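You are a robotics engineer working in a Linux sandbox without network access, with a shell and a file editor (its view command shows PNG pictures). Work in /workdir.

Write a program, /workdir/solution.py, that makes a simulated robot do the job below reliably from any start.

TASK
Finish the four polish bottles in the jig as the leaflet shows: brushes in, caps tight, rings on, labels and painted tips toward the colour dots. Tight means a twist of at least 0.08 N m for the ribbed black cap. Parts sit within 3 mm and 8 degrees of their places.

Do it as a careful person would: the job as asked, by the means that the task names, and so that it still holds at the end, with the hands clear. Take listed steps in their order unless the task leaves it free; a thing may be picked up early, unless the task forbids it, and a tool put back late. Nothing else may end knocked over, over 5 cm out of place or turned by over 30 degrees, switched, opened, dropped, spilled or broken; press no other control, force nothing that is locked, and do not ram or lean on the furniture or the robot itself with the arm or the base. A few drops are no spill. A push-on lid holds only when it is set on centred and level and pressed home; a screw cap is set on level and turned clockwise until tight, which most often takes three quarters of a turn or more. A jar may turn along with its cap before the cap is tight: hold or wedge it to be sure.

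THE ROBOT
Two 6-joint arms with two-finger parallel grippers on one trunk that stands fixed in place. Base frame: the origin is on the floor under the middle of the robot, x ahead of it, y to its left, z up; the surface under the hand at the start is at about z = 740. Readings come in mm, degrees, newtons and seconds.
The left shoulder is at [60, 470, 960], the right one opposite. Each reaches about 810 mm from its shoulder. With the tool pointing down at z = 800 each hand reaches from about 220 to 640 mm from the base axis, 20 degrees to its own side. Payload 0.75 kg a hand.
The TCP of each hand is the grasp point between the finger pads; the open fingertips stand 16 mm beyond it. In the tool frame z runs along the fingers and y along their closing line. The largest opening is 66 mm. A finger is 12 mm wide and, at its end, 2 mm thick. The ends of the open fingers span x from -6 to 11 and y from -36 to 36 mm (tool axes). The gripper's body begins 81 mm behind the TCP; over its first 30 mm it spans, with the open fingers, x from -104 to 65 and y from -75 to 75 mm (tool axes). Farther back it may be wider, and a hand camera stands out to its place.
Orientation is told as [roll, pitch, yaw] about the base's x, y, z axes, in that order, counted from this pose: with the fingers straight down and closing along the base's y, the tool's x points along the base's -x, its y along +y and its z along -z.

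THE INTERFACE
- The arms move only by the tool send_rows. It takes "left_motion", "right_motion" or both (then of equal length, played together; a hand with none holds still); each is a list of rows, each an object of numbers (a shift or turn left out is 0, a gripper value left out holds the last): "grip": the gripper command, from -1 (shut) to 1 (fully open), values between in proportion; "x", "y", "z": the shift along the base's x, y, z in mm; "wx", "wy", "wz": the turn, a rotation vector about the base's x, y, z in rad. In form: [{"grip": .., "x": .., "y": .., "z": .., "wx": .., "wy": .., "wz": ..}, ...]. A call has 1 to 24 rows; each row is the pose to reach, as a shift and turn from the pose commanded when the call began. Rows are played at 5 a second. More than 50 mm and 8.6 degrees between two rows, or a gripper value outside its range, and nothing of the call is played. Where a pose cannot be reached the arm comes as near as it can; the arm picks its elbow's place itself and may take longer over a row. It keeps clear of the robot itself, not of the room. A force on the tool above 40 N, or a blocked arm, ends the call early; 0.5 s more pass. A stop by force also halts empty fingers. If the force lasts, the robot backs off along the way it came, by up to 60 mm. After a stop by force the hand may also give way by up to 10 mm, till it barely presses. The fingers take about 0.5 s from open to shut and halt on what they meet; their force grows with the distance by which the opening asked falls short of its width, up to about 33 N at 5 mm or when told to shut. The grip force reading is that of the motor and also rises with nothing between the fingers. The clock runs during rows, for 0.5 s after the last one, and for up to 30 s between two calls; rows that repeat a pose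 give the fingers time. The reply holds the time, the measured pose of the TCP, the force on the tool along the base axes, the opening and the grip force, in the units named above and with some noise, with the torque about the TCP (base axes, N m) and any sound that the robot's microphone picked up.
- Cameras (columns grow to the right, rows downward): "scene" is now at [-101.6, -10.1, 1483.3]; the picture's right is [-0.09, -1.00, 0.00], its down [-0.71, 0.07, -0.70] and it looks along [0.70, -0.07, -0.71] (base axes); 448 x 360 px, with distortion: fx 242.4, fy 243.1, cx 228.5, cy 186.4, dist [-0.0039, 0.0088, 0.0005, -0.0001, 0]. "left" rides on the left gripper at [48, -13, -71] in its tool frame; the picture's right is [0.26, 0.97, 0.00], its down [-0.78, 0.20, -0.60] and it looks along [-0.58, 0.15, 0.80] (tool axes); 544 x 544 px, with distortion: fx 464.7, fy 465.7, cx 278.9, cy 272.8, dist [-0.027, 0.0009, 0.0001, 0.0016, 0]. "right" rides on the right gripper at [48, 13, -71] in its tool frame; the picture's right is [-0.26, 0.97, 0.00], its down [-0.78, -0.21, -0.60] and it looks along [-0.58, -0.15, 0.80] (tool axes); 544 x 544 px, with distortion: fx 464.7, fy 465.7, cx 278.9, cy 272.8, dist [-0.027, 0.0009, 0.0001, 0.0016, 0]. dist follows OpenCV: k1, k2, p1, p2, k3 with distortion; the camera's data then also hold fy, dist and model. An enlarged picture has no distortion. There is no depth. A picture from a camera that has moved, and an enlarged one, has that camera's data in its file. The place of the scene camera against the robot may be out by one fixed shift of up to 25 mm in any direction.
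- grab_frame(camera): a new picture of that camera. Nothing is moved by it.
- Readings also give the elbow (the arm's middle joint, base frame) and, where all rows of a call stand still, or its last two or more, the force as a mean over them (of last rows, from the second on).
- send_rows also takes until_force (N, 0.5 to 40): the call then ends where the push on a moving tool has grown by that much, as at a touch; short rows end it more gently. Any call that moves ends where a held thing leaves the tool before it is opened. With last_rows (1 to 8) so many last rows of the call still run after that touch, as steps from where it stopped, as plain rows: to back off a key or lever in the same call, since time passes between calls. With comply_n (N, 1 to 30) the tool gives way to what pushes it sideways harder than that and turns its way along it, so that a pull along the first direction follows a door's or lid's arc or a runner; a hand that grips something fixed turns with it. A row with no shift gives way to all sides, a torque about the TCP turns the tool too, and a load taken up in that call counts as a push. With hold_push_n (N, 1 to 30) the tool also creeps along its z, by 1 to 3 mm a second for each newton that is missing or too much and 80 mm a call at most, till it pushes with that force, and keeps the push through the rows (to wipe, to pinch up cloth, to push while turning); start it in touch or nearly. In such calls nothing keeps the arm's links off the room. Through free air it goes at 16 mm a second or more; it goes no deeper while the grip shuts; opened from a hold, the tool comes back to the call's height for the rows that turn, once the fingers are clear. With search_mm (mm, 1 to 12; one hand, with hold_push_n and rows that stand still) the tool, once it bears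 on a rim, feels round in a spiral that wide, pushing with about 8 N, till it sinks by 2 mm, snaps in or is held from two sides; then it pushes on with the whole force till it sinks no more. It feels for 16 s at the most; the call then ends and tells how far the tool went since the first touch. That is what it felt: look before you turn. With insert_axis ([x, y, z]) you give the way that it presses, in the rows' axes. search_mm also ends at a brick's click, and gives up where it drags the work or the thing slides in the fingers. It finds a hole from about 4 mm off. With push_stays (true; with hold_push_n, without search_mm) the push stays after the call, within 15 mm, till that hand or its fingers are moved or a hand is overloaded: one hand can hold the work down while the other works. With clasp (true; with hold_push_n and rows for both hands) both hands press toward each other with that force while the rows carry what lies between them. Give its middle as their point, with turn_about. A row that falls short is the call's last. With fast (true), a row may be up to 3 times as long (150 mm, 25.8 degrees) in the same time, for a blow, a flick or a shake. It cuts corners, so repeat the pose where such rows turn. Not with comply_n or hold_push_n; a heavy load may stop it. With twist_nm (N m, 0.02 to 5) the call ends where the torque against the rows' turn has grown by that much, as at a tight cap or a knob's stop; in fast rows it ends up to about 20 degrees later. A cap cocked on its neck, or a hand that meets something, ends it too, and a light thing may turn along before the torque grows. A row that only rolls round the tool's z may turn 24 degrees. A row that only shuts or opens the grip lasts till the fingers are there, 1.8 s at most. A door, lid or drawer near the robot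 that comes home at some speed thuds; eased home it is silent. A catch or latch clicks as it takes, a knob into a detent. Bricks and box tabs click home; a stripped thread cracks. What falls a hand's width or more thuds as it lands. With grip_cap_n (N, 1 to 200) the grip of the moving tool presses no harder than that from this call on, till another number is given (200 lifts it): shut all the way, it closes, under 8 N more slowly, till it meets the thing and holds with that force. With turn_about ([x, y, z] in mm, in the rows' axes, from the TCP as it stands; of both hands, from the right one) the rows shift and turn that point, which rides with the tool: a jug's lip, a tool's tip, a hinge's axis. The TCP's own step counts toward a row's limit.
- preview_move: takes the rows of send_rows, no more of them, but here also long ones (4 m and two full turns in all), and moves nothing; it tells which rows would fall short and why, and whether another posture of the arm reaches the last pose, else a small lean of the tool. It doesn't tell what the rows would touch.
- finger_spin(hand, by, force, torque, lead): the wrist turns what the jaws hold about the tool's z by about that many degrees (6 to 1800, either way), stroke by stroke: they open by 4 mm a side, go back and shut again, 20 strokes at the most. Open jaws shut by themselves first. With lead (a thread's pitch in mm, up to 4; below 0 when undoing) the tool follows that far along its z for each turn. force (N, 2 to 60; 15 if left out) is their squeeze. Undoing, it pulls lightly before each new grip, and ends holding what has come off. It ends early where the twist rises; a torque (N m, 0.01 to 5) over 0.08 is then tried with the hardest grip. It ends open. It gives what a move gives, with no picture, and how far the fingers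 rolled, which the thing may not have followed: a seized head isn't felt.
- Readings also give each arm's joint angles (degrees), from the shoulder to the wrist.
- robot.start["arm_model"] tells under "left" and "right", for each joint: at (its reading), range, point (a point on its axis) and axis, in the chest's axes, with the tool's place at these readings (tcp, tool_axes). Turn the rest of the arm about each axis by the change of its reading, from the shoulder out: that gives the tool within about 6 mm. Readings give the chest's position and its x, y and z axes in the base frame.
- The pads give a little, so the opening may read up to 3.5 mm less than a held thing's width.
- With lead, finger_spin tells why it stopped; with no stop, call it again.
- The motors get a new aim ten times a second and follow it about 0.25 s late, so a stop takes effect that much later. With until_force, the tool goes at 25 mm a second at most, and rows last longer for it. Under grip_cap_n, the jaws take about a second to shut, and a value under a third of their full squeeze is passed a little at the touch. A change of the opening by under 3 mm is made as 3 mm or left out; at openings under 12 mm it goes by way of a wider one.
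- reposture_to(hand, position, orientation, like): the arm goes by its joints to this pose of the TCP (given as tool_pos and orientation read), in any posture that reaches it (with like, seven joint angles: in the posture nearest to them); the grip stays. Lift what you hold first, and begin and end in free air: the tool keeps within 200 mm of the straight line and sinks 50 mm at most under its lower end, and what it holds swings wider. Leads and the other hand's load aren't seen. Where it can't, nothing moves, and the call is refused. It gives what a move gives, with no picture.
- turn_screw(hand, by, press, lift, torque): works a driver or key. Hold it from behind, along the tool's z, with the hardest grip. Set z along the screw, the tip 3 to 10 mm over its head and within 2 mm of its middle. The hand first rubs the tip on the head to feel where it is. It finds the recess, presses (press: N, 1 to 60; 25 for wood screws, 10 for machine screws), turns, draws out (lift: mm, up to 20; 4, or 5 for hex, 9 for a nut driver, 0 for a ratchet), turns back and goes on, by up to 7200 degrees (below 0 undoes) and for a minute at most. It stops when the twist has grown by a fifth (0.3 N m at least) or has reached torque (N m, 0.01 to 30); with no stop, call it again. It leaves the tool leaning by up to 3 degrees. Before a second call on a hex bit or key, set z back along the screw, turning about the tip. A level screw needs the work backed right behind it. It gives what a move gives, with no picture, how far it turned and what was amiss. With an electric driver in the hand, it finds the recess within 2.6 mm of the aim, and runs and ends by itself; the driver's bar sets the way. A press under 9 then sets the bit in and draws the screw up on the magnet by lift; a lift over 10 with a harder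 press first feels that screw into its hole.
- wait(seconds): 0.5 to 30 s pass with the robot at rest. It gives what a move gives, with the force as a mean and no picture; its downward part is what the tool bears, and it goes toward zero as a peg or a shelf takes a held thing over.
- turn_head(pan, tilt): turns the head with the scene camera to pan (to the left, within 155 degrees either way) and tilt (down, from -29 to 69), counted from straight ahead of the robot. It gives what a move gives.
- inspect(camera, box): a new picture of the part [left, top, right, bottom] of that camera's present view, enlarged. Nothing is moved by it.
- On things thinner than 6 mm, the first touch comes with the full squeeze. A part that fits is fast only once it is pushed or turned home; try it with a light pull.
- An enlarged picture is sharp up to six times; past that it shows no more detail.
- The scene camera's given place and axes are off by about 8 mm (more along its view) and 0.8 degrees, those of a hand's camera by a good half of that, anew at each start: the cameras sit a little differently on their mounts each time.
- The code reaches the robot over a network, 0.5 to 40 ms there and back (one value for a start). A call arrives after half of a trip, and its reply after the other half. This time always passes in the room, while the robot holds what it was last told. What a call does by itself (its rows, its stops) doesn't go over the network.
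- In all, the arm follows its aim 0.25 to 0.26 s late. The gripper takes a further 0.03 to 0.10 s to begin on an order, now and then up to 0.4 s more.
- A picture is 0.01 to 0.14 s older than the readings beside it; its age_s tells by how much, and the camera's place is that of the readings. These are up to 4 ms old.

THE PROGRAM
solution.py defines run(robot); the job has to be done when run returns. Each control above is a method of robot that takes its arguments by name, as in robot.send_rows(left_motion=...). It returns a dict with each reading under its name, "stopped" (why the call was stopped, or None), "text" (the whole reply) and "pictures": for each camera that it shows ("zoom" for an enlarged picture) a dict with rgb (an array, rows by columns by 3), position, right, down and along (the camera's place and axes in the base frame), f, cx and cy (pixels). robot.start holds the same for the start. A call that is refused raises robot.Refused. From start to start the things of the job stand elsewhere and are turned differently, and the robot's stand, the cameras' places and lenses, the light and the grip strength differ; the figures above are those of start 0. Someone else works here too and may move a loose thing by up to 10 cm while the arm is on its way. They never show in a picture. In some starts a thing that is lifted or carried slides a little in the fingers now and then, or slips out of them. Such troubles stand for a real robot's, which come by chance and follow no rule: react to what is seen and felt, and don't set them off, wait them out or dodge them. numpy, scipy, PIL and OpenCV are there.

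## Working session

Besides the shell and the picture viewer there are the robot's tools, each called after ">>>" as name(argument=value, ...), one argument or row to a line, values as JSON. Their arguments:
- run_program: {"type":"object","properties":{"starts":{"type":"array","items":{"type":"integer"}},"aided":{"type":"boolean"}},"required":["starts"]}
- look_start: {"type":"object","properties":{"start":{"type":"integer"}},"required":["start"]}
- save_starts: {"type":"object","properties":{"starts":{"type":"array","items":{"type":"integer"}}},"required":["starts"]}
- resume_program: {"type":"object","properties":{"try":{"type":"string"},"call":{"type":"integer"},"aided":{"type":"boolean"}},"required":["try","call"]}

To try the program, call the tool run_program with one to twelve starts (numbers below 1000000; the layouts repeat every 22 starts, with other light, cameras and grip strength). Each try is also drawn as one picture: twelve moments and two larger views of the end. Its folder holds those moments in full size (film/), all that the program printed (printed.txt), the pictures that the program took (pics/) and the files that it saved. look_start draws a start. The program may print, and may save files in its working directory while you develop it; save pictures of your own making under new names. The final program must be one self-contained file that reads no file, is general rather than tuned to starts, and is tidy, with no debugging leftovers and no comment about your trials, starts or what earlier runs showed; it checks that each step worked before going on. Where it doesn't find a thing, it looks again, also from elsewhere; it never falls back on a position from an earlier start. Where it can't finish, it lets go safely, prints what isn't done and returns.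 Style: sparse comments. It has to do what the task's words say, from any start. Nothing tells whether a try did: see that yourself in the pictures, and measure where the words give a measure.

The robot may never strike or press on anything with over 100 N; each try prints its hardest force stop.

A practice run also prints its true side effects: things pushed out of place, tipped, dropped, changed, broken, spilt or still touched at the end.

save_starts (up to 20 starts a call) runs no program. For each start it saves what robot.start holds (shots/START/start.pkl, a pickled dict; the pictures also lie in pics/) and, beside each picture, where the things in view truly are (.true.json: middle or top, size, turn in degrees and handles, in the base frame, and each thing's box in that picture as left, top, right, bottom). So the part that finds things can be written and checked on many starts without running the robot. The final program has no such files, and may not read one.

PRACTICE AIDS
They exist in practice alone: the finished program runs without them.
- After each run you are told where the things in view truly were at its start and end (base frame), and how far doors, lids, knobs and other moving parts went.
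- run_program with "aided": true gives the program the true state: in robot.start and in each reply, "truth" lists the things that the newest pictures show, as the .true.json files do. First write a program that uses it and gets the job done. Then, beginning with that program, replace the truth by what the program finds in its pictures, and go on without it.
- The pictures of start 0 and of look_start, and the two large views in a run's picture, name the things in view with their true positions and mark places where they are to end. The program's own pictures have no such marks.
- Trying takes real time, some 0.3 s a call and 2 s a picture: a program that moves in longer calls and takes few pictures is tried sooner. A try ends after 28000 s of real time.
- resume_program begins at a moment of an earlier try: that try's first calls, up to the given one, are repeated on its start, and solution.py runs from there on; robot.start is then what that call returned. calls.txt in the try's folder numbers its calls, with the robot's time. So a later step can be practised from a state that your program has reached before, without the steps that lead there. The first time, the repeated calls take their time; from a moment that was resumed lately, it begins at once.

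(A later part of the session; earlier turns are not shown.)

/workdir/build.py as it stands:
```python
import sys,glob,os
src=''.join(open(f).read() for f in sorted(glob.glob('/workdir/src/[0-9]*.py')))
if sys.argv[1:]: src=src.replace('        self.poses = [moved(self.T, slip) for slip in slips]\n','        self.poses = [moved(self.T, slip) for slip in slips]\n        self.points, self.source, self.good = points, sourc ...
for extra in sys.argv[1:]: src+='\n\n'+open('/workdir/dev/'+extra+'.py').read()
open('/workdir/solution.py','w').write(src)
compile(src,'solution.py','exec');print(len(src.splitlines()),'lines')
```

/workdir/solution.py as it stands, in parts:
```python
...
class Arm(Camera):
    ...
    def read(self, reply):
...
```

>>> run_program(
  starts=[151,152,153,154,155,156,157,158,159,160,164,165],
  aided=true,
)

```text
start 151: the program ran to its end; ended at 2232 s after 1447 calls; force stops 0; side effects: none; picture: runs/048_start151/film.png
truly, at the start (base frame, mm): capping jig middle [541.0, 1.0, 752.0], turned 71.0 degrees; square pink bottle middle [598.0, 199.0, 754.0], turned 97.0 degrees; bottle brush middle [477.0, -209.0, 778.0], turned -90.0 degrees; pink swatch ring middle [545.0, 367.0, 753.0], turned -152.0 degrees; square teal bottle middle [626.0, 445.0, 754.0], turned -11.0 degrees; bottle brush middle [543.0, -209.0, 778.0], turned -90.0 degrees; teal swatch ring middle [674.0, 348.0, 753.0], turned -90.0 degrees; square purple bottle middle [675.0, 272.0, 772.0], turned -90.0 degrees; bottle brush middle [609.0, -209.0, 778.0], turned -90.0 degrees; purple swatch ring middle [476.0, 348.0, 753.0], turned -90.0 degrees; square orange bottle middle [543.0, 272.0, 772.0], turned -90.0 degrees; bottle brush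 middle [675.0, -209.0, 778.0], turned -90.0 degrees; orange swatch ring middle [604.0, 331.0, 753.0], turned -180.0 degrees; ribbed black cap middle [499.0, -306.0, 758.0], turned 36.0 degrees; ribbed black cap middle [477.0, -176.0, 758.0], turned 16.0 degrees; ribbed black cap middle [550.0, -265.0, 758.0], turned 60.0 degrees
truly, at the end (base frame, mm): capping jig middle [313.0, 6.0, 752.0], turned 79.0 degrees; square pink bottle middle [289.0, -100.0, 773.0], turned 79.0 degrees; pink swatch ring middle [300.0, -102.0, 790.0], turned 79.0 degrees; square teal bottle middle [303.0, -29.0, 773.0], turned 79.0 degrees; teal swatch ring middle [313.0, -32.0, 790.0], turned 79.0 degrees; square purple bottle middle [316.0, 42.0, 773.0], turned 79.0 degrees; purple swatch ring middle [327.0, 41.0, 790.0], turned 79.0 degrees; square orange bottle middle [329.0, 113.0, 773.0], turned 78.0 degrees; orange swatch ring middle [340.0, 112.0, 790.0], turned 79.0 degrees; ribbed black cap middle [303.0, -29.0, 803.0], turned -25.0 degrees; ribbed black cap middle [316.0, 42.0, 803.0], turned -101.0 degrees; ribbed black cap middle [329.0, 113.0, 803.0], turned -65.0 degrees; ribbed black cap middle [289.0, -100.0, 803.0], turned 67.0 degrees; black powder jar middle [446.0, -490.0, 761.0], turned -90.0 degrees; purple powder jar middle [446.0, -555.0, 761.0], turned -90.0 degrees; yellow powder jar middle [511.0, -490.0, 761.0], turned -90.0 degrees
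All four bottles are finished.

start 152: the program ran to its end; ended at 1883 s after 1259 calls; force stops 0; side effects: none; picture: runs/048_start152/film.png
truly, at the start (base frame, mm): capping jig middle [544.0, 99.0, 752.0], turned -39.0 degrees; square pink bottle middle [669.0, 300.0, 772.0], turned -144.0 degrees; pink swatch ring middle [539.0, 378.0, 753.0], turned -101.0 degrees; square teal bottle middle [477.0, 272.0, 772.0], turned -90.0 degrees; teal swatch ring middle [656.0, 371.0, 753.0], turned 4.0 degrees; square purple bottle middle [731.0, 253.0, 765.0], turned 91.0 degrees; bottle brush middle [609.0, -209.0, 778.0], turned -90.0 degrees; purple swatch ring middle [478.0, 327.0, 753.0], turned 175.0 degrees; square orange bottle middle [543.0, 272.0, 772.0], turned -90.0 degrees; bottle brush middle [675.0, -209.0, 778.0], turned -90.0 degrees; orange swatch ring middle [608.0, 374.0, 753.0], turned -6.0 degrees; ribbed black cap middle [453.0, -243.0, 758.0], turned 22.0 degrees; ribbed black cap middle [561.0, -366.0, 750.0], turned 142.0 degrees; ribbed black cap middle [483.0, -179.0, 758.0], turned -67.0 degrees; ribbed black cap middle [526.0, -262.0, 758.0], turned 148.0 degrees; brush board middle [576.0, -245.0, 765.0], turned -90.0 degrees
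truly, at the end (base frame, mm): capping jig middle [345.0, 20.0, 752.0], turned -70.0 degrees; square pink bottle middle [311.0, 123.0, 773.0], turned -70.0 degrees; pink swatch ring middle [301.0, 118.0, 790.0], turned -71.0 degrees; square teal bottle middle [336.0, 56.0, 773.0], turned -70.0 degrees; teal swatch ring middle [326.0, 53.0, 790.0], turned -70.0 degrees; square purple bottle middle [361.0, -12.0, 773.0], turned -70.0 degrees; purple swatch ring middle [351.0, -16.0, 790.0], turned -70.0 degrees; square orange bottle middle [385.0, -80.0, 773.0], turned -70.0 degrees; orange swatch ring middle [376.0, -84.0, 790.0], turned -69.0 degrees; ribbed black cap middle [311.0, 123.0, 803.0], turned -101.0 degrees; ribbed black cap middle [336.0, 56.0, 803.0], turned -71.0 degrees; ribbed black cap middle [361.0, -12.0, 803.0], turned 12.0 degrees; ribbed black cap middle [385.0, -80.0, 803.0], turned -100.0 degrees; black powder jar middle [446.0, -490.0, 761.0], turned -90.0 degrees; purple powder jar middle [446.0, -555.0, 761.0], turned -90.0 degrees; yellow powder jar middle [511.0, -490.0, 761.0], turned -90.0 degrees
All four bottles are finished.

start 153: the program ran to its end; ended at 2042 s after 1303 calls; force stops 0; side effects: none; picture: runs/048_start153/film.png
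truly, at the start (base frame, mm): capping jig middle [578.0, 59.0, 752.0], turned 82.0 degrees; square pink bottle middle [574.0, 284.0, 772.0], turned -4.0 degrees; pink swatch ring middle [542.0, 348.0, 753.0], turned -90.0 degrees; square teal bottle middle [477.0, 272.0, 772.0], turned -90.0 degrees; bottle brush middle [543.0, -209.0, 778.0], turned -90.0 degrees; teal swatch ring middle [692.0, 364.0, 753.0], turned 14.0 degrees; square purple bottle middle [633.0, 257.0, 772.0], turned 114.0 degrees; bottle brush middle [609.0, -209.0, 778.0], turned -90.0 degrees; purple swatch ring middle [476.0, 348.0, 753.0], turned -90.0 degrees; square orange bottle middle [525.0, 242.0, 772.0], turned -164.0 degrees; bottle brush middle [675.0, -209.0, 778.0], turned -90.0 degrees; orange swatch ring middle [643.0, 352.0, 753.0], turned -178.0 degrees; ribbed black cap middle [515.0, -338.0, 750.0], turned -46.0 degrees; ribbed black cap middle [419.0, -209.0, 750.0], turned -176.0 degrees; ribbed black cap middle [412.0, -263.0, 750.0], turned -156.0 degrees; ribbed black cap middle [551.0, -157.0, 750.0], turned 80.0 degrees
truly, at the end (base frame, mm): capping jig middle [323.0, 22.0, 752.0], turned 110.0 degrees; square pink bottle middle [356.0, -80.0, 773.0], turned 110.0 degrees; pink swatch ring middle [367.0, -77.0, 790.0], turned 110.0 degrees; square teal bottle middle [333.0, -13.0, 773.0], turned 110.0 degrees; teal swatch ring middle [343.0, -10.0, 790.0], turned 111.0 degrees; square purple bottle middle [308.0, 56.0, 773.0], turned 110.0 degrees; purple swatch ring middle [319.0, 59.0, 790.0], turned 110.0 degrees; square orange bottle middle [283.0, 123.0, 773.0], turned 110.0 degrees; orange swatch ring middle [293.0, 127.0, 790.0], turned 111.0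 degrees; ribbed black cap middle [333.0, -13.0, 803.0], turned -167.0 degrees; ribbed black cap middle [283.0, 123.0, 803.0], turned -173.0 degrees; ribbed black cap middle [356.0, -80.0, 803.0], turned 78.0 degrees; ribbed black cap middle [308.0, 56.0, 803.0], turned 7.0 degrees; black powder jar middle [446.0, -490.0, 761.0], turned -90.0 degrees; purple powder jar middle [446.0, -555.0, 761.0], turned -90.0 degrees; yellow powder jar middle [511.0, -490.0, 761.0], turned -90.0 degrees
All four bottles are finished.

start 154: the program ran to its end; ended at 2064 s after 1351 calls; force stops 0; side effects: none; picture: runs/048_start154/film.png
truly, at the start (base frame, mm): capping jig middle [527.0, 71.0, 752.0], turned -37.0 degrees; square pink bottle middle [625.0, 238.0, 772.0], turned 152.0 degrees; pink swatch ring middle [542.0, 348.0, 753.0], turned -90.0 degrees; square teal bottle middle [477.0, 272.0, 772.0], turned -90.0 degrees; bottle brush middle [543.0, -209.0, 778.0], turned -90.0 degrees; teal swatch ring middle [713.0, 373.0, 753.0], turned -60.0 degrees; square purple bottle middle [702.0, 277.0, 772.0], turned 101.0 degrees; bottle brush middle [609.0, -209.0, 778.0], turned -90.0 degrees; purple swatch ring middle [476.0, 348.0, 753.0], turned -90.0 degrees; square orange bottle middle [623.0, 296.0, 772.0], turned 150.0 degrees; bottle brush middle [675.0, -209.0, 778.0], turned -90.0 degrees; orange swatch ring middle [538.0, 293.0, 753.0], turned -14.0 degrees; ribbed black cap middle [396.0, -312.0, 750.0], turned -11.0 degrees; ribbed black cap middle [530.0, -243.0, 758.0], turned 138.0 degrees; ribbed black cap middle [432.0, -276.0, 755.0], turned 119.0 degrees; ribbed black cap middle [446.0, -242.0, 758.0], turned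 -25.0 degrees
truly, at the end (base frame, mm): capping jig middle [316.0, 7.0, 752.0], turned -73.0 degrees; square pink bottle middle [288.0, 111.0, 773.0], turned -73.0 degrees; pink swatch ring middle [278.0, 107.0, 790.0], turned -73.0 degrees; square teal bottle middle [309.0, 43.0, 773.0], turned -73.0 degrees; teal swatch ring middle [298.0, 40.0, 790.0], turned -73.0 degrees; square purple bottle middle [330.0, -27.0, 773.0], turned -73.0 degrees; purple swatch ring middle [320.0, -31.0, 790.0], turned -73.0 degrees; square orange bottle middle [350.0, -96.0, 773.0], turned -72.0 degrees; orange swatch ring middle [340.0, -100.0, 790.0], turned -73.0 degrees; ribbed black cap middle [288.0, 111.0, 803.0], turned 173.0 degrees; ribbed black cap middle [330.0, -27.0, 803.0], turned -40.0 degrees; ribbed black cap middle [350.0, -96.0, 803.0], turned -113.0 degrees; ribbed black cap middle [309.0, 43.0, 803.0], turned -27.0 degrees; black powder jar middle [446.0, -490.0, 761.0], turned -90.0 degrees; purple powder jar middle [446.0, -555.0, 761.0], turned -90.0 degrees; yellow powder jar middle [511.0, -490.0, 761.0], turned -90.0 degrees
All four bottles are finished.

start 155: the program ran to its end; ended at 1963 s after 1296 calls; force stops 0; side effects: none; picture: runs/048_start155/film.png
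truly, at the start (base frame, mm): capping jig middle [538.0, 131.0, 752.0], turned 13.0 degrees; square pink bottle middle [609.0, 272.0, 772.0], turned -90.0 degrees; pink swatch ring middle [542.0, 348.0, 753.0], turned -90.0 degrees; square teal bottle middle [477.0, 272.0, 772.0], turned -90.0 degrees; bottle brush middle [543.0, -209.0, 778.0], turned -90.0 degrees; teal swatch ring middle [686.0, 369.0, 753.0], turned 0.0 degrees; square purple bottle middle [669.0, 243.0, 772.0], turned -24.0 degrees; bottle brush middle [609.0, -209.0, 778.0], turned -90.0 degrees; purple swatch ring middle [476.0, 348.0, 753.0], turned -90.0 degrees; square orange bottle middle [543.0, 272.0, 772.0], turned -90.0 degrees; bottle brush middle [675.0, -209.0, 778.0], turned -90.0 degrees; orange swatch ring middle [608.0, 348.0, 753.0], turned -90.0 degrees; ribbed black cap middle [496.0, -156.0, 754.0], turned 46.0 degrees; ribbed black cap middle [427.0, -161.0, 750.0], turned 153.0 degrees; ribbed black cap middle [459.0, -339.0, 750.0], turned -56.0 degrees; ribbed black cap middle [498.0, -295.0, 758.0], turned 150.0 degrees
truly, at the end (base frame, mm): capping jig middle [336.0, -4.0, 752.0], turned 69.0 degrees; square pink bottle middle [294.0, -103.0, 773.0], turned 69.0 degrees; pink swatch ring middle [304.0, -106.0, 790.0], turned 69.0 degrees; square teal bottle middle [319.0, -36.0, 773.0], turned 69.0 degrees; teal swatch ring middle [329.0, -41.0, 790.0], turned 67.0 degrees; square purple bottle middle [346.0, 31.0, 773.0], turned 69.0 degrees; purple swatch ring middle [356.0, 28.0, 790.0], turned 69.0 degrees; square orange bottle middle [371.0, 99.0, 773.0], turned 69.0 degrees; orange swatch ring middle [381.0, 96.0, 790.0], turned 69.0 degrees; ribbed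 black cap middle [371.0, 99.0, 803.0], turned -95.0 degrees; ribbed black cap middle [346.0, 31.0, 803.0], turned 28.0 degrees; ribbed black cap middle [294.0, -103.0, 803.0], turned 83.0 degrees; ribbed black cap middle [319.0, -36.0, 803.0], turned -38.0 degrees; black powder jar middle [446.0, -490.0, 761.0], turned -90.0 degrees; purple powder jar middle [446.0, -555.0, 761.0], turned -90.0 degrees; yellow powder jar middle [511.0, -490.0, 761.0], turned -90.0 degrees
All four bottles are finished.

start 156: the program ran to its end; ended at 1955 s after 1260 calls; force stops 0; side effects: none; picture: runs/048_start156/film.png
truly, at the start (base frame, mm): capping jig middle [552.0, -5.0, 752.0], turned 156.0 degrees; square pink bottle middle [614.0, 304.0, 772.0], turned -18.0 degrees; bottle brush middle [472.0, -197.0, 778.0], turned -90.0 degrees; pink swatch ring middle [673.0, 313.0, 753.0], turned 88.0 degrees; square teal bottle middle [477.0, 272.0, 772.0], turned -90.0 degrees; bottle brush middle [538.0, -197.0, 778.0], turned -90.0 degrees; teal swatch ring middle [708.0, 381.0, 754.0], turned -9.0 degrees; square purple bottle middle [557.0, 323.0, 772.0], turned -68.0 degrees; bottle brush middle [604.0, -196.0, 778.0], turned -90.0 degrees; purple swatch ring middle [620.0, 365.0, 753.0], turned -82.0 degrees; square orange bottle middle [552.0, 241.0, 772.0], turned 4.0 degrees; bottle brush middle [670.0, -196.0, 778.0], turned -90.0 degrees; orange swatch ring middle [538.0, 385.0, 754.0], turned -14.0 degrees; ribbed black cap middle [491.0, -252.0, 758.0], turned 108.0 degrees; ribbed black cap middle [539.0, -269.0, 766.0], turned -90.0 degrees; ribbed black cap middle [493.0, -395.0, 750.0], turned -85.0 degrees
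truly, at the end (base frame, mm): capping jig middle [350.0, 13.0, 752.0], turned 113.0 degrees; square pink bottle middle [391.0, -87.0, 773.0], turned 113.0 degrees; pink swatch ring middle [401.0, -83.0, 790.0], turned 114.0 degrees; square teal bottle middle [361.0, -21.0, 773.0], turned 113.0 degrees; teal swatch ring middle [371.0, -16.0, 790.0], turned 114.0 degrees; square purple bottle middle [333.0, 45.0, 773.0], turned 113.0 degrees; purple swatch ring middle [343.0, 49.0, 790.0], turned 113.0 degrees; square orange bottle middle [304.0, 111.0, 773.0], turned 113.0 degrees; orange swatch ring middle [314.0, 116.0, 790.0], turned 113.0 degrees; ribbed black cap middle [333.0, 45.0, 803.0], turned -22.0 degrees; ribbed black cap middle [304.0, 111.0, 803.0], turned -127.0 degrees; ribbed black cap middle [361.0, -21.0, 803.0], turned 53.0 degrees; ribbed black cap middle [391.0, -87.0, 803.0], turned 98.0 degrees; black powder jar middle [446.0, -490.0, 761.0], turned -90.0 degrees; purple powder jar middle [446.0, -555.0, 761.0], turned -90.0 degrees; yellow powder jar middle [511.0, -490.0, 761.0], turned -90.0 degrees
All four bottles are finished.

start 157: the program ran to its end; ended at 2071 s after 1341 calls; force stops 0; side effects: none; picture: runs/048_start157/film.png
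truly, at the start (base frame, mm): capping jig middle [566.0, 30.0, 752.0], turned -90.0 degrees; square pink bottle middle [526.0, 223.0, 769.0], turned -46.0 degrees; bottle brush middle [477.0, -209.0, 778.0], turned -90.0 degrees; pink swatch ring middle [551.0, 301.0, 753.0], turned -105.0 degrees; square teal bottle middle [476.0, 293.0, 772.0], turned 149.0 degrees; bottle brush middle [543.0, -209.0, 778.0], turned -90.0 degrees; teal swatch ring middle [674.0, 348.0, 753.0], turned -90.0 degrees; square purple bottle middle [630.0, 297.0, 772.0], turned -136.0 degrees; bottle brush middle [609.0, -209.0, 778.0], turned -90.0 degrees; purple swatch ring middle [477.0, 364.0, 753.0], turned -95.0 degrees; square orange bottle middle [648.0, 203.0, 754.0], turned -142.0 degrees; bottle brush middle [675.0, -209.0, 778.0], turned -90.0 degrees; orange swatch ring middle [575.0, 400.0, 747.0], turned -176.0 degrees; ribbed black cap middle [544.0, -291.0, 758.0], turned -129.0 degrees; ribbed black cap middle [398.0, -200.0, 750.0], turned -2.0 degrees; ribbed black cap middle [483.0, -264.0, 758.0], turned 65.0 degrees
truly, at the end (base frame, mm): capping jig middle [339.0, -12.0, 752.0], turned -80.0 degrees; square pink bottle middle [322.0, 96.0, 773.0], turned -80.0 degrees; pink swatch ring middle [312.0, 93.0, 790.0], turned -80.0 degrees; square teal bottle middle [336.0, 24.0, 773.0], turned -80.0 degrees; teal swatch ring middle [325.0, 23.0, 790.0], turned -81.0 degrees; square purple bottle middle [349.0, -47.0, 773.0], turned -80.0 degrees; purple swatch ring middle [339.0, -49.0, 790.0], turned -78.0 degrees; square orange bottle middle [362.0, -118.0, 773.0], turned -80.0 degrees; orange swatch ring middle [350.0, -121.0, 790.0], turned -79.0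 degrees; ribbed black cap middle [349.0, -47.0, 803.0], turned -37.0 degrees; ribbed black cap middle [322.0, 96.0, 803.0], turned 166.0 degrees; ribbed black cap middle [336.0, 24.0, 803.0], turned 7.0 degrees; ribbed black cap middle [362.0, -118.0, 803.0], turned 166.0 degrees; black powder jar middle [446.0, -490.0, 761.0], turned -90.0 degrees; purple powder jar middle [446.0, -555.0, 761.0], turned -90.0 degrees; yellow powder jar middle [511.0, -490.0, 761.0], turned -90.0 degrees
All four bottles are finished.

start 158: the program ran to its end; ended at 2121 s after 1395 calls; force stops 0; side effects: none; picture: runs/048_start158/film.png
truly, at the start (base frame, mm): capping jig middle [544.0, -64.0, 752.0], turned -171.0 degrees; square pink bottle middle [485.0, 290.0, 772.0], turned -171.0 degrees; bottle brush middle [477.0, -209.0, 778.0], turned -90.0 degrees; pink swatch ring middle [487.0, 231.0, 753.0], turned -11.0 degrees; square teal bottle middle [577.0, 419.0, 754.0], turned -106.0 degrees; bottle brush middle [543.0, -209.0, 778.0], turned -90.0 degrees; teal swatch ring middle [593.0, 310.0, 753.0], turned 27.0 degrees; square purple bottle middle [529.0, 308.0, 772.0], turned -92.0 degrees; bottle brush middle [609.0, -209.0, 778.0], turned -90.0 degrees; purple swatch ring middle [476.0, 348.0, 753.0], turned -90.0 degrees; square orange bottle middle [624.0, 220.0, 768.0], turned 142.0 degrees; bottle brush middle [675.0, -209.0, 778.0], turned -90.0 degrees; orange swatch ring middle [690.0, 277.0, 753.0], turned -25.0 degrees; ribbed black cap middle [495.0, -252.0, 758.0], turned 85.0 degrees; ribbed black cap middle [398.0, -272.0, 750.0], turned -23.0 degrees; ribbed black cap middle [555.0, -324.0, 755.0], turned -59.0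 degrees
truly, at the end (base frame, mm): capping jig middle [338.0, 4.0, 752.0], turned -104.0 degrees; square pink bottle middle [366.0, 109.0, 773.0], turned -104.0 degrees; pink swatch ring middle [355.0, 112.0, 790.0], turned -103.0 degrees; square teal bottle middle [349.0, 38.0, 773.0], turned -104.0 degrees; teal swatch ring middle [339.0, 40.0, 790.0], turned -104.0 degrees; square purple bottle middle [331.0, -32.0, 773.0], turned -104.0 degrees; purple swatch ring middle [320.0, -30.0, 790.0], turned -104.0 degrees; square orange bottle middle [315.0, -101.0, 773.0], turned -103.0 degrees; orange swatch ring middle [306.0, -99.0, 790.0], turned -105.0 degrees; ribbed black cap middle [331.0, -32.0, 803.0], turned -44.0 degrees; ribbed black cap middle [349.0, 38.0, 803.0], turned 20.0 degrees; ribbed black cap middle [366.0, 109.0, 803.0], turned -120.0 degrees; ribbed black cap middle [315.0, -101.0, 803.0], turned 162.0 degrees; black powder jar middle [446.0, -490.0, 761.0], turned -90.0 degrees; purple powder jar middle [446.0, -555.0, 761.0], turned -90.0 degrees; yellow powder jar middle [511.0, -490.0, 761.0], turned -90.0 degrees
All four bottles are finished.

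start 159: the program ran to its end; ended at 2185 s after 1430 calls; force stops 0; side effects: none; picture: runs/048_start159/film.png
truly, at the start (base frame, mm): capping jig middle [530.0, 61.0, 752.0], turned 42.0 degrees; square pink bottle middle [493.0, 342.0, 772.0], turned 163.0 degrees; pink swatch ring middle [585.0, 376.0, 753.0], turned -38.0 degrees; square teal bottle middle [514.0, 422.0, 754.0], turned -81.0 degrees; teal swatch ring middle [680.0, 329.0, 753.0], turned 56.0 degrees; square purple bottle middle [485.0, 261.0, 772.0], turned -42.0 degrees; bottle brush middle [609.0, -209.0, 778.0], turned -90.0 degrees; purple swatch ring middle [641.0, 403.0, 747.0], turned -176.0 degrees; square orange bottle middle [553.0, 294.0, 772.0], turned 67.0 degrees; bottle brush middle [675.0, -209.0, 778.0], turned -90.0 degrees; orange swatch ring middle [556.0, 223.0, 749.0], turned -62.0 degrees; ribbed black cap middle [445.0, -129.0, 750.0], turned -49.0 degrees; ribbed black cap middle [518.0, -258.0, 758.0], turned 133.0 degrees; ribbed black cap middle [499.0, -304.0, 758.0], turned 132.0 degrees; ribbed black cap middle [675.0, -281.0, 766.0], turned -90.0 degrees; brush board middle [576.0, -245.0, 765.0], turned -90.0 degrees
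truly, at the end (base frame, mm): capping jig middle [338.0, -13.0, 752.0], turned 75.0 degrees; square pink bottle middle [307.0, -117.0, 773.0], turned 75.0 degrees; pink swatch ring middle [318.0, -120.0, 790.0], turned 75.0 degrees; square teal bottle middle [326.0, -48.0, 773.0], turned 75.0 degrees; teal swatch ring middle [338.0, -51.0, 790.0], turned 77.0 degrees; square purple bottle middle [344.0, 23.0, 773.0], turned 75.0 degrees; purple swatch ring middle [355.0, 20.0, 790.0], turned 76.0 degrees; square orange bottle middle [363.0, 92.0, 773.0], turned 75.0 degrees; orange swatch ring middle [373.0, 90.0, 790.0], turned 75.0 degrees; ribbed black cap middle [344.0, 23.0, 803.0], turned 142.0 degrees; ribbed black cap middle [326.0, -48.0, 803.0], turned -15.0 degrees; ribbed black cap middle [307.0, -117.0, 803.0], turned 88.0 degrees; ribbed black cap middle [363.0, 92.0, 803.0], turned -47.0 degrees; black powder jar middle [446.0, -490.0, 761.0], turned -90.0 degrees; purple powder jar middle [446.0, -555.0, 761.0], turned -90.0 degrees; yellow powder jar middle [511.0, -490.0, 761.0], turned -90.0 degrees
All four bottles are finished.

start 160: the program ran to its end; ended at 2201 s after 1424 calls; force stops 0; side effects: none; picture: runs/048_start160/film.png
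truly, at the start (base frame, mm): capping jig middle [566.0, -39.0, 752.0], turned -6.0 degrees; square pink bottle middle [645.0, 267.0, 772.0], turned 3.0 degrees; pink swatch ring middle [542.0, 348.0, 753.0], turned -90.0 degrees; square teal bottle middle [466.0, 195.0, 754.0], turned -99.0 degrees; bottle brush middle [543.0, -209.0, 778.0], turned -90.0 degrees; teal swatch ring middle [635.0, 395.0, 749.0], turned 108.0 degrees; square purple bottle middle [705.0, 300.0, 772.0], turned 171.0 degrees; bottle brush middle [609.0, -209.0, 778.0], turned -90.0 degrees; purple swatch ring middle [476.0, 348.0, 753.0], turned -90.0 degrees; square orange bottle middle [707.0, 353.0, 772.0], turned 112.0 degrees; bottle brush middle [675.0, -209.0, 778.0], turned -90.0 degrees; orange swatch ring middle [554.0, 289.0, 753.0], turned 142.0 degrees; ribbed black cap middle [532.0, -367.0, 750.0], turned 108.0 degrees; ribbed black cap middle [531.0, -170.0, 757.0], turned 83.0 degrees; ribbed black cap middle [448.0, -244.0, 758.0], turned -89.0 degrees; ribbed black cap middle [530.0, -278.0, 758.0], turned 157.0 degrees
truly, at the end (base frame, mm): capping jig middle [359.0, 10.0, 752.0], turned -66.0 degrees; square pink bottle middle [319.0, 111.0, 773.0], turned -66.0 degrees; pink swatch ring middle [308.0, 107.0, 790.0], turned -67.0 degrees; square teal bottle middle [348.0, 44.0, 773.0], turned -67.0 degrees; teal swatch ring middle [338.0, 41.0, 790.0], turned -66.0 degrees; square purple bottle middle [376.0, -21.0, 773.0], turned -66.0 degrees; purple swatch ring middle [366.0, -24.0, 790.0], turned -66.0 degrees; square orange bottle middle [404.0, -88.0, 773.0], turned -66.0 degrees; orange swatch ring middle [394.0, -93.0, 790.0], turned -68.0 degrees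; ribbed black cap middle [348.0, 44.0, 803.0], turned -162.0 degrees; ribbed black cap middle [404.0, -88.0, 803.0], turned 158.0 degrees; ribbed black cap middle [319.0, 111.0, 803.0], turned -81.0 degrees; ribbed black cap middle [376.0, -21.0, 803.0], turned -42.0 degrees; black powder jar middle [446.0, -490.0, 761.0], turned -90.0 degrees; purple powder jar middle [446.0, -555.0, 761.0], turned -90.0 degrees; yellow powder jar middle [511.0, -490.0, 761.0], turned -90.0 degrees
All four bottles are finished.

start 164: the program ran to its end; ended at 1920 s after 1228 calls; force stops 0; side effects: none; picture: runs/048_start164/film.png
truly, at the start (base frame, mm): capping jig middle [537.0, -16.0, 752.0], turned 148.0 degrees; square pink bottle middle [639.0, 297.0, 772.0], turned -146.0 degrees; pink swatch ring middle [515.0, 402.0, 747.0], turned -175.0 degrees; square teal bottle middle [454.0, 199.0, 754.0], turned -127.0 degrees; bottle brush middle [538.0, -206.0, 778.0], turned -89.0 degrees; teal swatch ring middle [716.0, 375.0, 751.0], turned 164.0 degrees; square purple bottle middle [704.0, 254.0, 772.0], turned -42.0 degrees; bottle brush middle [604.0, -205.0, 778.0], turned -89.0 degrees; purple swatch ring middle [542.0, 337.0, 753.0], turned 170.0 degrees; square orange bottle middle [477.0, 344.0, 772.0], turned -84.0 degrees; bottle brush middle [670.0, -204.0, 778.0], turned -89.0 degrees; orange swatch ring middle [534.0, 235.0, 754.0], turned 143.0 degrees; ribbed black cap middle [459.0, -288.0, 758.0], turned -102.0 degrees; ribbed black cap middle [539.0, -278.0, 766.0], turned -89.0 degrees; ribbed black cap middle [605.0, -277.0, 766.0], turned -89.0 degrees; ribbed black cap middle [524.0, -239.0, 758.0], turned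 11.0 degrees
truly, at the end (base frame, mm): capping jig middle [347.0, 8.0, 752.0], turned 119.0 degrees; square pink bottle middle [397.0, -88.0, 773.0], turned 119.0 degrees; pink swatch ring middle [407.0, -84.0, 790.0], turned 116.0 degrees; square teal bottle middle [362.0, -25.0, 773.0], turned 119.0 degrees; teal swatch ring middle [372.0, -21.0, 790.0], turned 119.0 degrees; square purple bottle middle [327.0, 39.0, 773.0], turned 119.0 degrees; purple swatch ring middle [336.0, 45.0, 790.0], turned 119.0 degrees; square orange bottle middle [292.0, 101.0, 773.0], turned 119.0 degrees; orange swatch ring middle [301.0, 106.0, 790.0], turned 119.0 degrees; ribbed black cap middle [397.0, -88.0, 803.0], turned -61.0 degrees; ribbed black cap middle [362.0, -25.0, 803.0], turned -64.0 degrees; ribbed black cap middle [292.0, 101.0, 803.0], turned -113.0 degrees; ribbed black cap middle [327.0, 39.0, 803.0], turned -106.0 degrees; black powder jar middle [446.0, -490.0, 761.0], turned -90.0 degrees; purple powder jar middle [446.0, -555.0, 761.0], turned -90.0 degrees; yellow powder jar middle [511.0, -490.0, 761.0], turned -90.0 degrees
All four bottles are finished.

start 165: the program ran to its end; ended at 2185 s after 1408 calls; force stops 0; side effects: none; picture: runs/048_start165/film.png
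truly, at the start (base frame, mm): capping jig middle [553.0, 70.0, 752.0], turned 142.0 degrees; square pink bottle middle [609.0, 272.0, 772.0], turned -90.0 degrees; pink swatch ring middle [542.0, 348.0, 753.0], turned -90.0 degrees; square teal bottle middle [524.0, 195.0, 754.0], turned 41.0 degrees; bottle brush middle [543.0, -209.0, 778.0], turned -90.0 degrees; teal swatch ring middle [691.0, 396.0, 748.0], turned -135.0 degrees; square purple bottle middle [675.0, 272.0, 772.0], turned -90.0 degrees; bottle brush middle [609.0, -209.0, 778.0], turned -90.0 degrees; purple swatch ring middle [476.0, 348.0, 753.0], turned -90.0 degrees; square orange bottle middle [607.0, 206.0, 754.0], turned 29.0 degrees; bottle brush middle [675.0, -209.0, 778.0], turned -90.0 degrees; orange swatch ring middle [615.0, 380.0, 753.0], turned 90.0 degrees; ribbed black cap middle [416.0, -152.0, 750.0], turned 165.0 degrees; ribbed black cap middle [541.0, -147.0, 750.0], turned 118.0 degrees; ribbed black cap middle [509.0, -239.0, 758.0], turned 72.0 degrees; ribbed black cap middle [536.0, -363.0, 750.0], turned 110.0 degrees
truly, at the end (base frame, mm): capping jig middle [319.0, -8.0, 752.0], turned 96.0 degrees; square pink bottle middle [327.0, -116.0, 773.0], turned 96.0 degrees; pink swatch ring middle [337.0, -116.0, 790.0], turned 96.0 degrees; square teal bottle middle [320.0, -43.0, 773.0], turned 96.0 degrees; teal swatch ring middle [330.0, -41.0, 790.0], turned 98.0 degrees; square purple bottle middle [313.0, 28.0, 773.0], turned 96.0 degrees; purple swatch ring middle [324.0, 30.0, 790.0], turned 96.0 degrees; square orange bottle middle [305.0, 100.0, 773.0], turned 96.0 degrees; orange swatch ring middle [315.0, 102.0, 790.0], turned 96.0 degrees;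 ribbed black cap middle [327.0, -116.0, 803.0], turned 123.0 degrees; ribbed black cap middle [305.0, 100.0, 803.0], turned 55.0 degrees; ribbed black cap middle [313.0, 28.0, 803.0], turned -22.0 degrees; ribbed black cap middle [320.0, -43.0, 803.0], turned -32.0 degrees; black powder jar middle [446.0, -490.0, 761.0], turned -90.0 degrees; purple powder jar middle [446.0, -555.0, 761.0], turned -90.0 degrees; yellow powder jar middle [511.0, -490.0, 761.0], turned -90.0 degrees
All four bottles are finished.
```

```bash
cd /workdir; ./sm 048 2>&1 | grep -v "END real" | cut -c1-200; wc -l solution.py; ls -la solution.py src
```

```text
## 048_start151 picks 25 pulls 4 rocks 4/10 twists 0.31/126 0.37/107 0.30/107 0.39/107  heights 38.5 31.2 38.3 31.2 38.5 32.0 37.0 31.9 
[117 210s v38] == secure [] real 131
[257 462s v54] stopped: stopped in row 8 (left hand): the held thing left the tool; the commanded pose is now the measured one
[257 462s v54] TROUBLE advance ['bottle', 1] the bottle has slipped out
[321 582s v69] sight_load 0.67 n104 [-0.1 0.1 15.1 0.8 0.8 -0.5] SLID 
[863 1360s v110] TROUBLE advance ['cap', 2] the cap has moved
[1058 1633s v122] TROUBLE advance ['cap', 2] the cap is not where it was seen
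[1093 1686s v134] TROUBLE advance ['cap', 2] the cap has moved
[1284 1967s v147] TROUBLE advance ['ring', 0] the ring does not sit right
[1443 2225s v166] twirl 
## 048_start152 picks 20 pulls 3 rocks 3/7 twists 0.29/107 0.26/107 0.27/107 0.28/107  heights 38.8 32.4 38.6 32.3 38.6 31.2 37.5 30.6 
[107 190s v34] == secure [] real 116
[766 1178s v98] TROUBLE advance ['cap', 2] the cap has moved
[774 1192s v102] TROUBLE advance ['cap', 2] the cap is not where it was seen
## 048_start153 picks 22 pulls 2 rocks 6/8 twists 0.22/107 0.16/107 0.20/107 0.23/107  heights 38.6 31.9 38.6 31.6 38.0 31.6 38.3 32.0 
[92 176s v31] == secure [] real 121
[236 450s v52] stopped: stopped in row 7 (left hand): the held thing left the tool; the commanded pose is now the measured one
[236 450s v52] TROUBLE advance ['bottle', 3] the bottle has slipped out
[260 489s v62] sight_load 0.78 n102 [ 0.7 -0.1 18.1 0.5 -0.7 -0. ] SLID 
[280 526s v64] sight_load 0.67 n117 [-3.2 0. -3.7 -0.3 -0.1 0. ] SLID 
[619 1033s v97] TROUBLE advance ['cap', 1] the cap has moved
[932 1451s v111] TROUBLE advance ['cap', 3] the cap is not where it was seen
## 048_start154 picks 23 pulls 2 rocks 6/11 twists 0.24/106 0.30/106 0.24/107 0.26/106  heights 38.3 32.1 38.3 31.9 38.7 31.2 38.5 31.2 
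[44 78s v24] survey missing [('cap', 'black', 1)]
[1207 1821s v126] TROUBLE advance ['ring', 1] the ring does not sit right
[1292 1970s v138] TROUBLE advance ['ring', 3] the ring does not sit right
[1310 1998s v141] twirl 
[1313 2003s v142] TROUBLE advance ['ring', 1] the ring does not sit right
[1330 2027s v145] twirl 
## 048_start155 picks 20 pulls 3 rocks 5/9 twists 0.26/107 0.28/107 0.20/107 0.25/118  heights 38.8 31.6 38.4 31.2 37.4 31.8 38.8 31.9 
## 048_start156 picks 20 pulls 3 rocks 4/4 twists 0.25/107 0.26/107 0.24/106 0.26/107  heights 37.8 31.3 37.4 30.8 38.1 31.6 38.7 31.6 
[125 253s v36] sight_load 0.79 n113 [-0.3 0.1 4.8 -0.2 0.4 -0.2] SLID 
## 048_start157 picks 20 pulls 2 rocks 4/16 twists 0.28/107 0.19/119 0.31/106 0.30/107  heights 37.0 32.0 36.9 31.0 37.6 30.6 38.3 31.2 
[95 188s v31] == secure [] real 121
[1283 1990s v124] sight_load 0.77 n87 [-0.6 -0. -1.3 -1.2 2. 5.9] SLID 
## 048_start158 picks 21 pulls 4 rocks 7/11 twists 0.23/106 0.17/106 0.19/107 0.25/108  heights 38.2 32.5 38.0 31.6 38.3 30.9 38.1 31.3 
[145 259s v40] == secure [] real 161
[253 447s v55] TROUBLE advance ['bottle', 1] the bottle does not go in
## 048_start159 picks 20 pulls 4 rocks 6/20 twists 0.33/107 0.31/108 0.19/107 0.29/107  heights 38.3 31.9 37.7 32.2 38.2 31.9 38.3 31.3 
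[664 1096s v95] TROUBLE advance ['cap', 1] the cap has moved
## 048_start160 picks 24 pulls 3 rocks 6/10 twists 0.20/106 0.17/119 0.21/106 0.21/108  heights 37.1 31.7 41.1 30.6 38.4 30.9 38.8 31.8 
[314 569s v67] sight_load 0.92 n74 [ 0.2 0.1 -1. -4.4 -0.5 6.9] SLID 
[334 598s v69] TROUBLE advance ['bottle', 3] the bottle does not go in
[542 944s v99] sight_load 0.78 n64 [-2.7 0. 6. 0.3 -0.6 0.3] SLID 
[1400 2163s v147] TROUBLE advance ['ring', 3] the ring does not sit right
[1420 2193s v150] twirl 
## 048_start164 picks 19 pulls 2 rocks 3/5 twists 0.21/107 0.20/107 0.24/119 0.18/106  heights 38.7 31.6 38.1 31.0 37.4 30.8 38.3 31.9 
[1115 1740s v108] sight_load 0.83 n70 [ 1.5 0.2 -1.3 2.3 22.5 -3.3] SLID 
## 048_start165 picks 24 pulls 4 rocks 4/10 twists 0.35/107 0.33/106 0.37/107 0.34/107  heights 38.3 31.5 38.5 31.9 38.6 32.4 38.3 31.0 
[705 1145s v97] TROUBLE advance ['cap', 1] the cap has moved
[749 1240s v105] sight_load 0.87 n56 [-5.7 -0. 10. 0.3 1.8 0.2] SLID 
[1321 2054s v134] TROUBLE advance ['ring', 2] the ring has moved
[1329 2067s v138] TROUBLE advance ['ring', 2] the ring is not where it was seen
2550 solution.py
-rw-r--r-- 1 agent agent 123721 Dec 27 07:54 solution.py

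src:
total 140
drwxr-xr-x 2 agent agent  4096 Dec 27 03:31 .
drwxr-xr-x 8 agent agent  4096 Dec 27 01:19 ..
-rw-r--r-- 1 agent agent  4949 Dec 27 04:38 00_base.py
-rw-r--r-- 1 agent agent  8591 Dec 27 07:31 10_shapes.py
-rw-r--r-- 1 agent agent 11724 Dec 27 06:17 20_vision.py
-rw-r--r-- 1 agent agent 13607 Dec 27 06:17 25_find.py
-rw-r--r-- 1 agent agent 13916 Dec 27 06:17 30_arm.py
-rw-r--r-- 1 agent agent  4156 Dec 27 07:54 40_space.py
-rw-r--r-- 1 agent agent 11985 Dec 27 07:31 45_grasps.py
-rw-r--r-- 1 agent agent 17929 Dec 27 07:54 50_bench.py
-rw-r--r-- 1 agent agent 27887 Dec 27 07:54 60_job.py
```

```bash
cd /workdir && python3 build.py && python3 -c "import ast;ast.parse(open('solution.py').read())" && awk 'length>120' solution.py | wc -l; grep -n -i -E "truth|pickle|open\(|LOG|say\(|debug|start [0-9]|trial" solution.py; grep -n "print(" solution.py; grep -n "#" solution.py | grep -v -E "# -{4}" | cut -c1-170; sed -n 1,30p solution.py; cp solution.py dev/final_candidate2.py; md5sum solution.py
```

```text
2410 lines
0
432:            mask = cv2.morphologyEx(mask, cv2.MORPH_CLOSE, np.ones((thick // 2, thick // 2)))
433:            mask = cv2.morphologyEx(mask, cv2.MORPH_OPEN, cv2.getStructuringElement(cv2.MORPH_ELLIPSE, (thick, thick)))
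569:        for stage in np.geomspace(reach, 0.6, int(2.5 + 2 * np.log(reach / 0.6))):
643:    wood = cv2.morphologyEx(np.uint8(view.tone("wood") > 0.5), cv2.MORPH_OPEN, np.ones((5, 5)))
757:        own = cv2.morphologyEx(own, cv2.MORPH_CLOSE, np.ones((4, 4)))
759:        own = np.maximum(own, white * cv2.morphologyEx(own, cv2.MORPH_CLOSE, np.ones((17, 17))) * 0.6)
1665:                options += [(np.linalg.slogdet(arm.doubt(q[i], at))[1] - norm(q[i] - arm.q) / 150, q[i]) for i in keep]
2410:    print(f"Not done ({job.trouble}): {', '.join(undone)}." if undone else "All four bottles are finished.")
1288:            costs += 1.5 * (angle(tools[:, :3, :3] @ (LENS - PAD), Z) < 10)  # seen end on, its tilt would not show
1299:            costs += 3.5 * (tools[:, 2, 0] > 0.2)  # the head would hide the stem from the hand's camera
1380:    if max(part.tries, part.grasped) > 3:  # after failures, other directions get their turn
2177:        slant = 10 if part.kind == "ring" else 42  # from the side, a ring's tip blends in with its bottle
"""Finish four polish bottles in the jig: bottles, brushes, caps, rings.

Lengths are in mm, angles in degrees, poses are 4 x 4 matrices in the base frame.
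"""
import functools
import itertools
import os

for _name in ("OMP_NUM_THREADS", "OPENBLAS_NUM_THREADS"):
    os.environ.setdefault(_name, "1")

import cv2
import numpy as np
from scipy.linalg import block_diag
from scipy.spatial import ConvexHull
from scipy.spatial.transform import Rotation

cv2.setNumThreads(1)

TABLE = 740.0
COLOURS = ("pink", "teal", "purple", "orange")
X, Y, Z = np.eye(3)


class Trouble(Exception):
    """A step did not work and has to be planned again."""


# ---------------------------------------------------------------- geometry

a2b047c47bd23e70d8b023470224e7b7  solution.py
```

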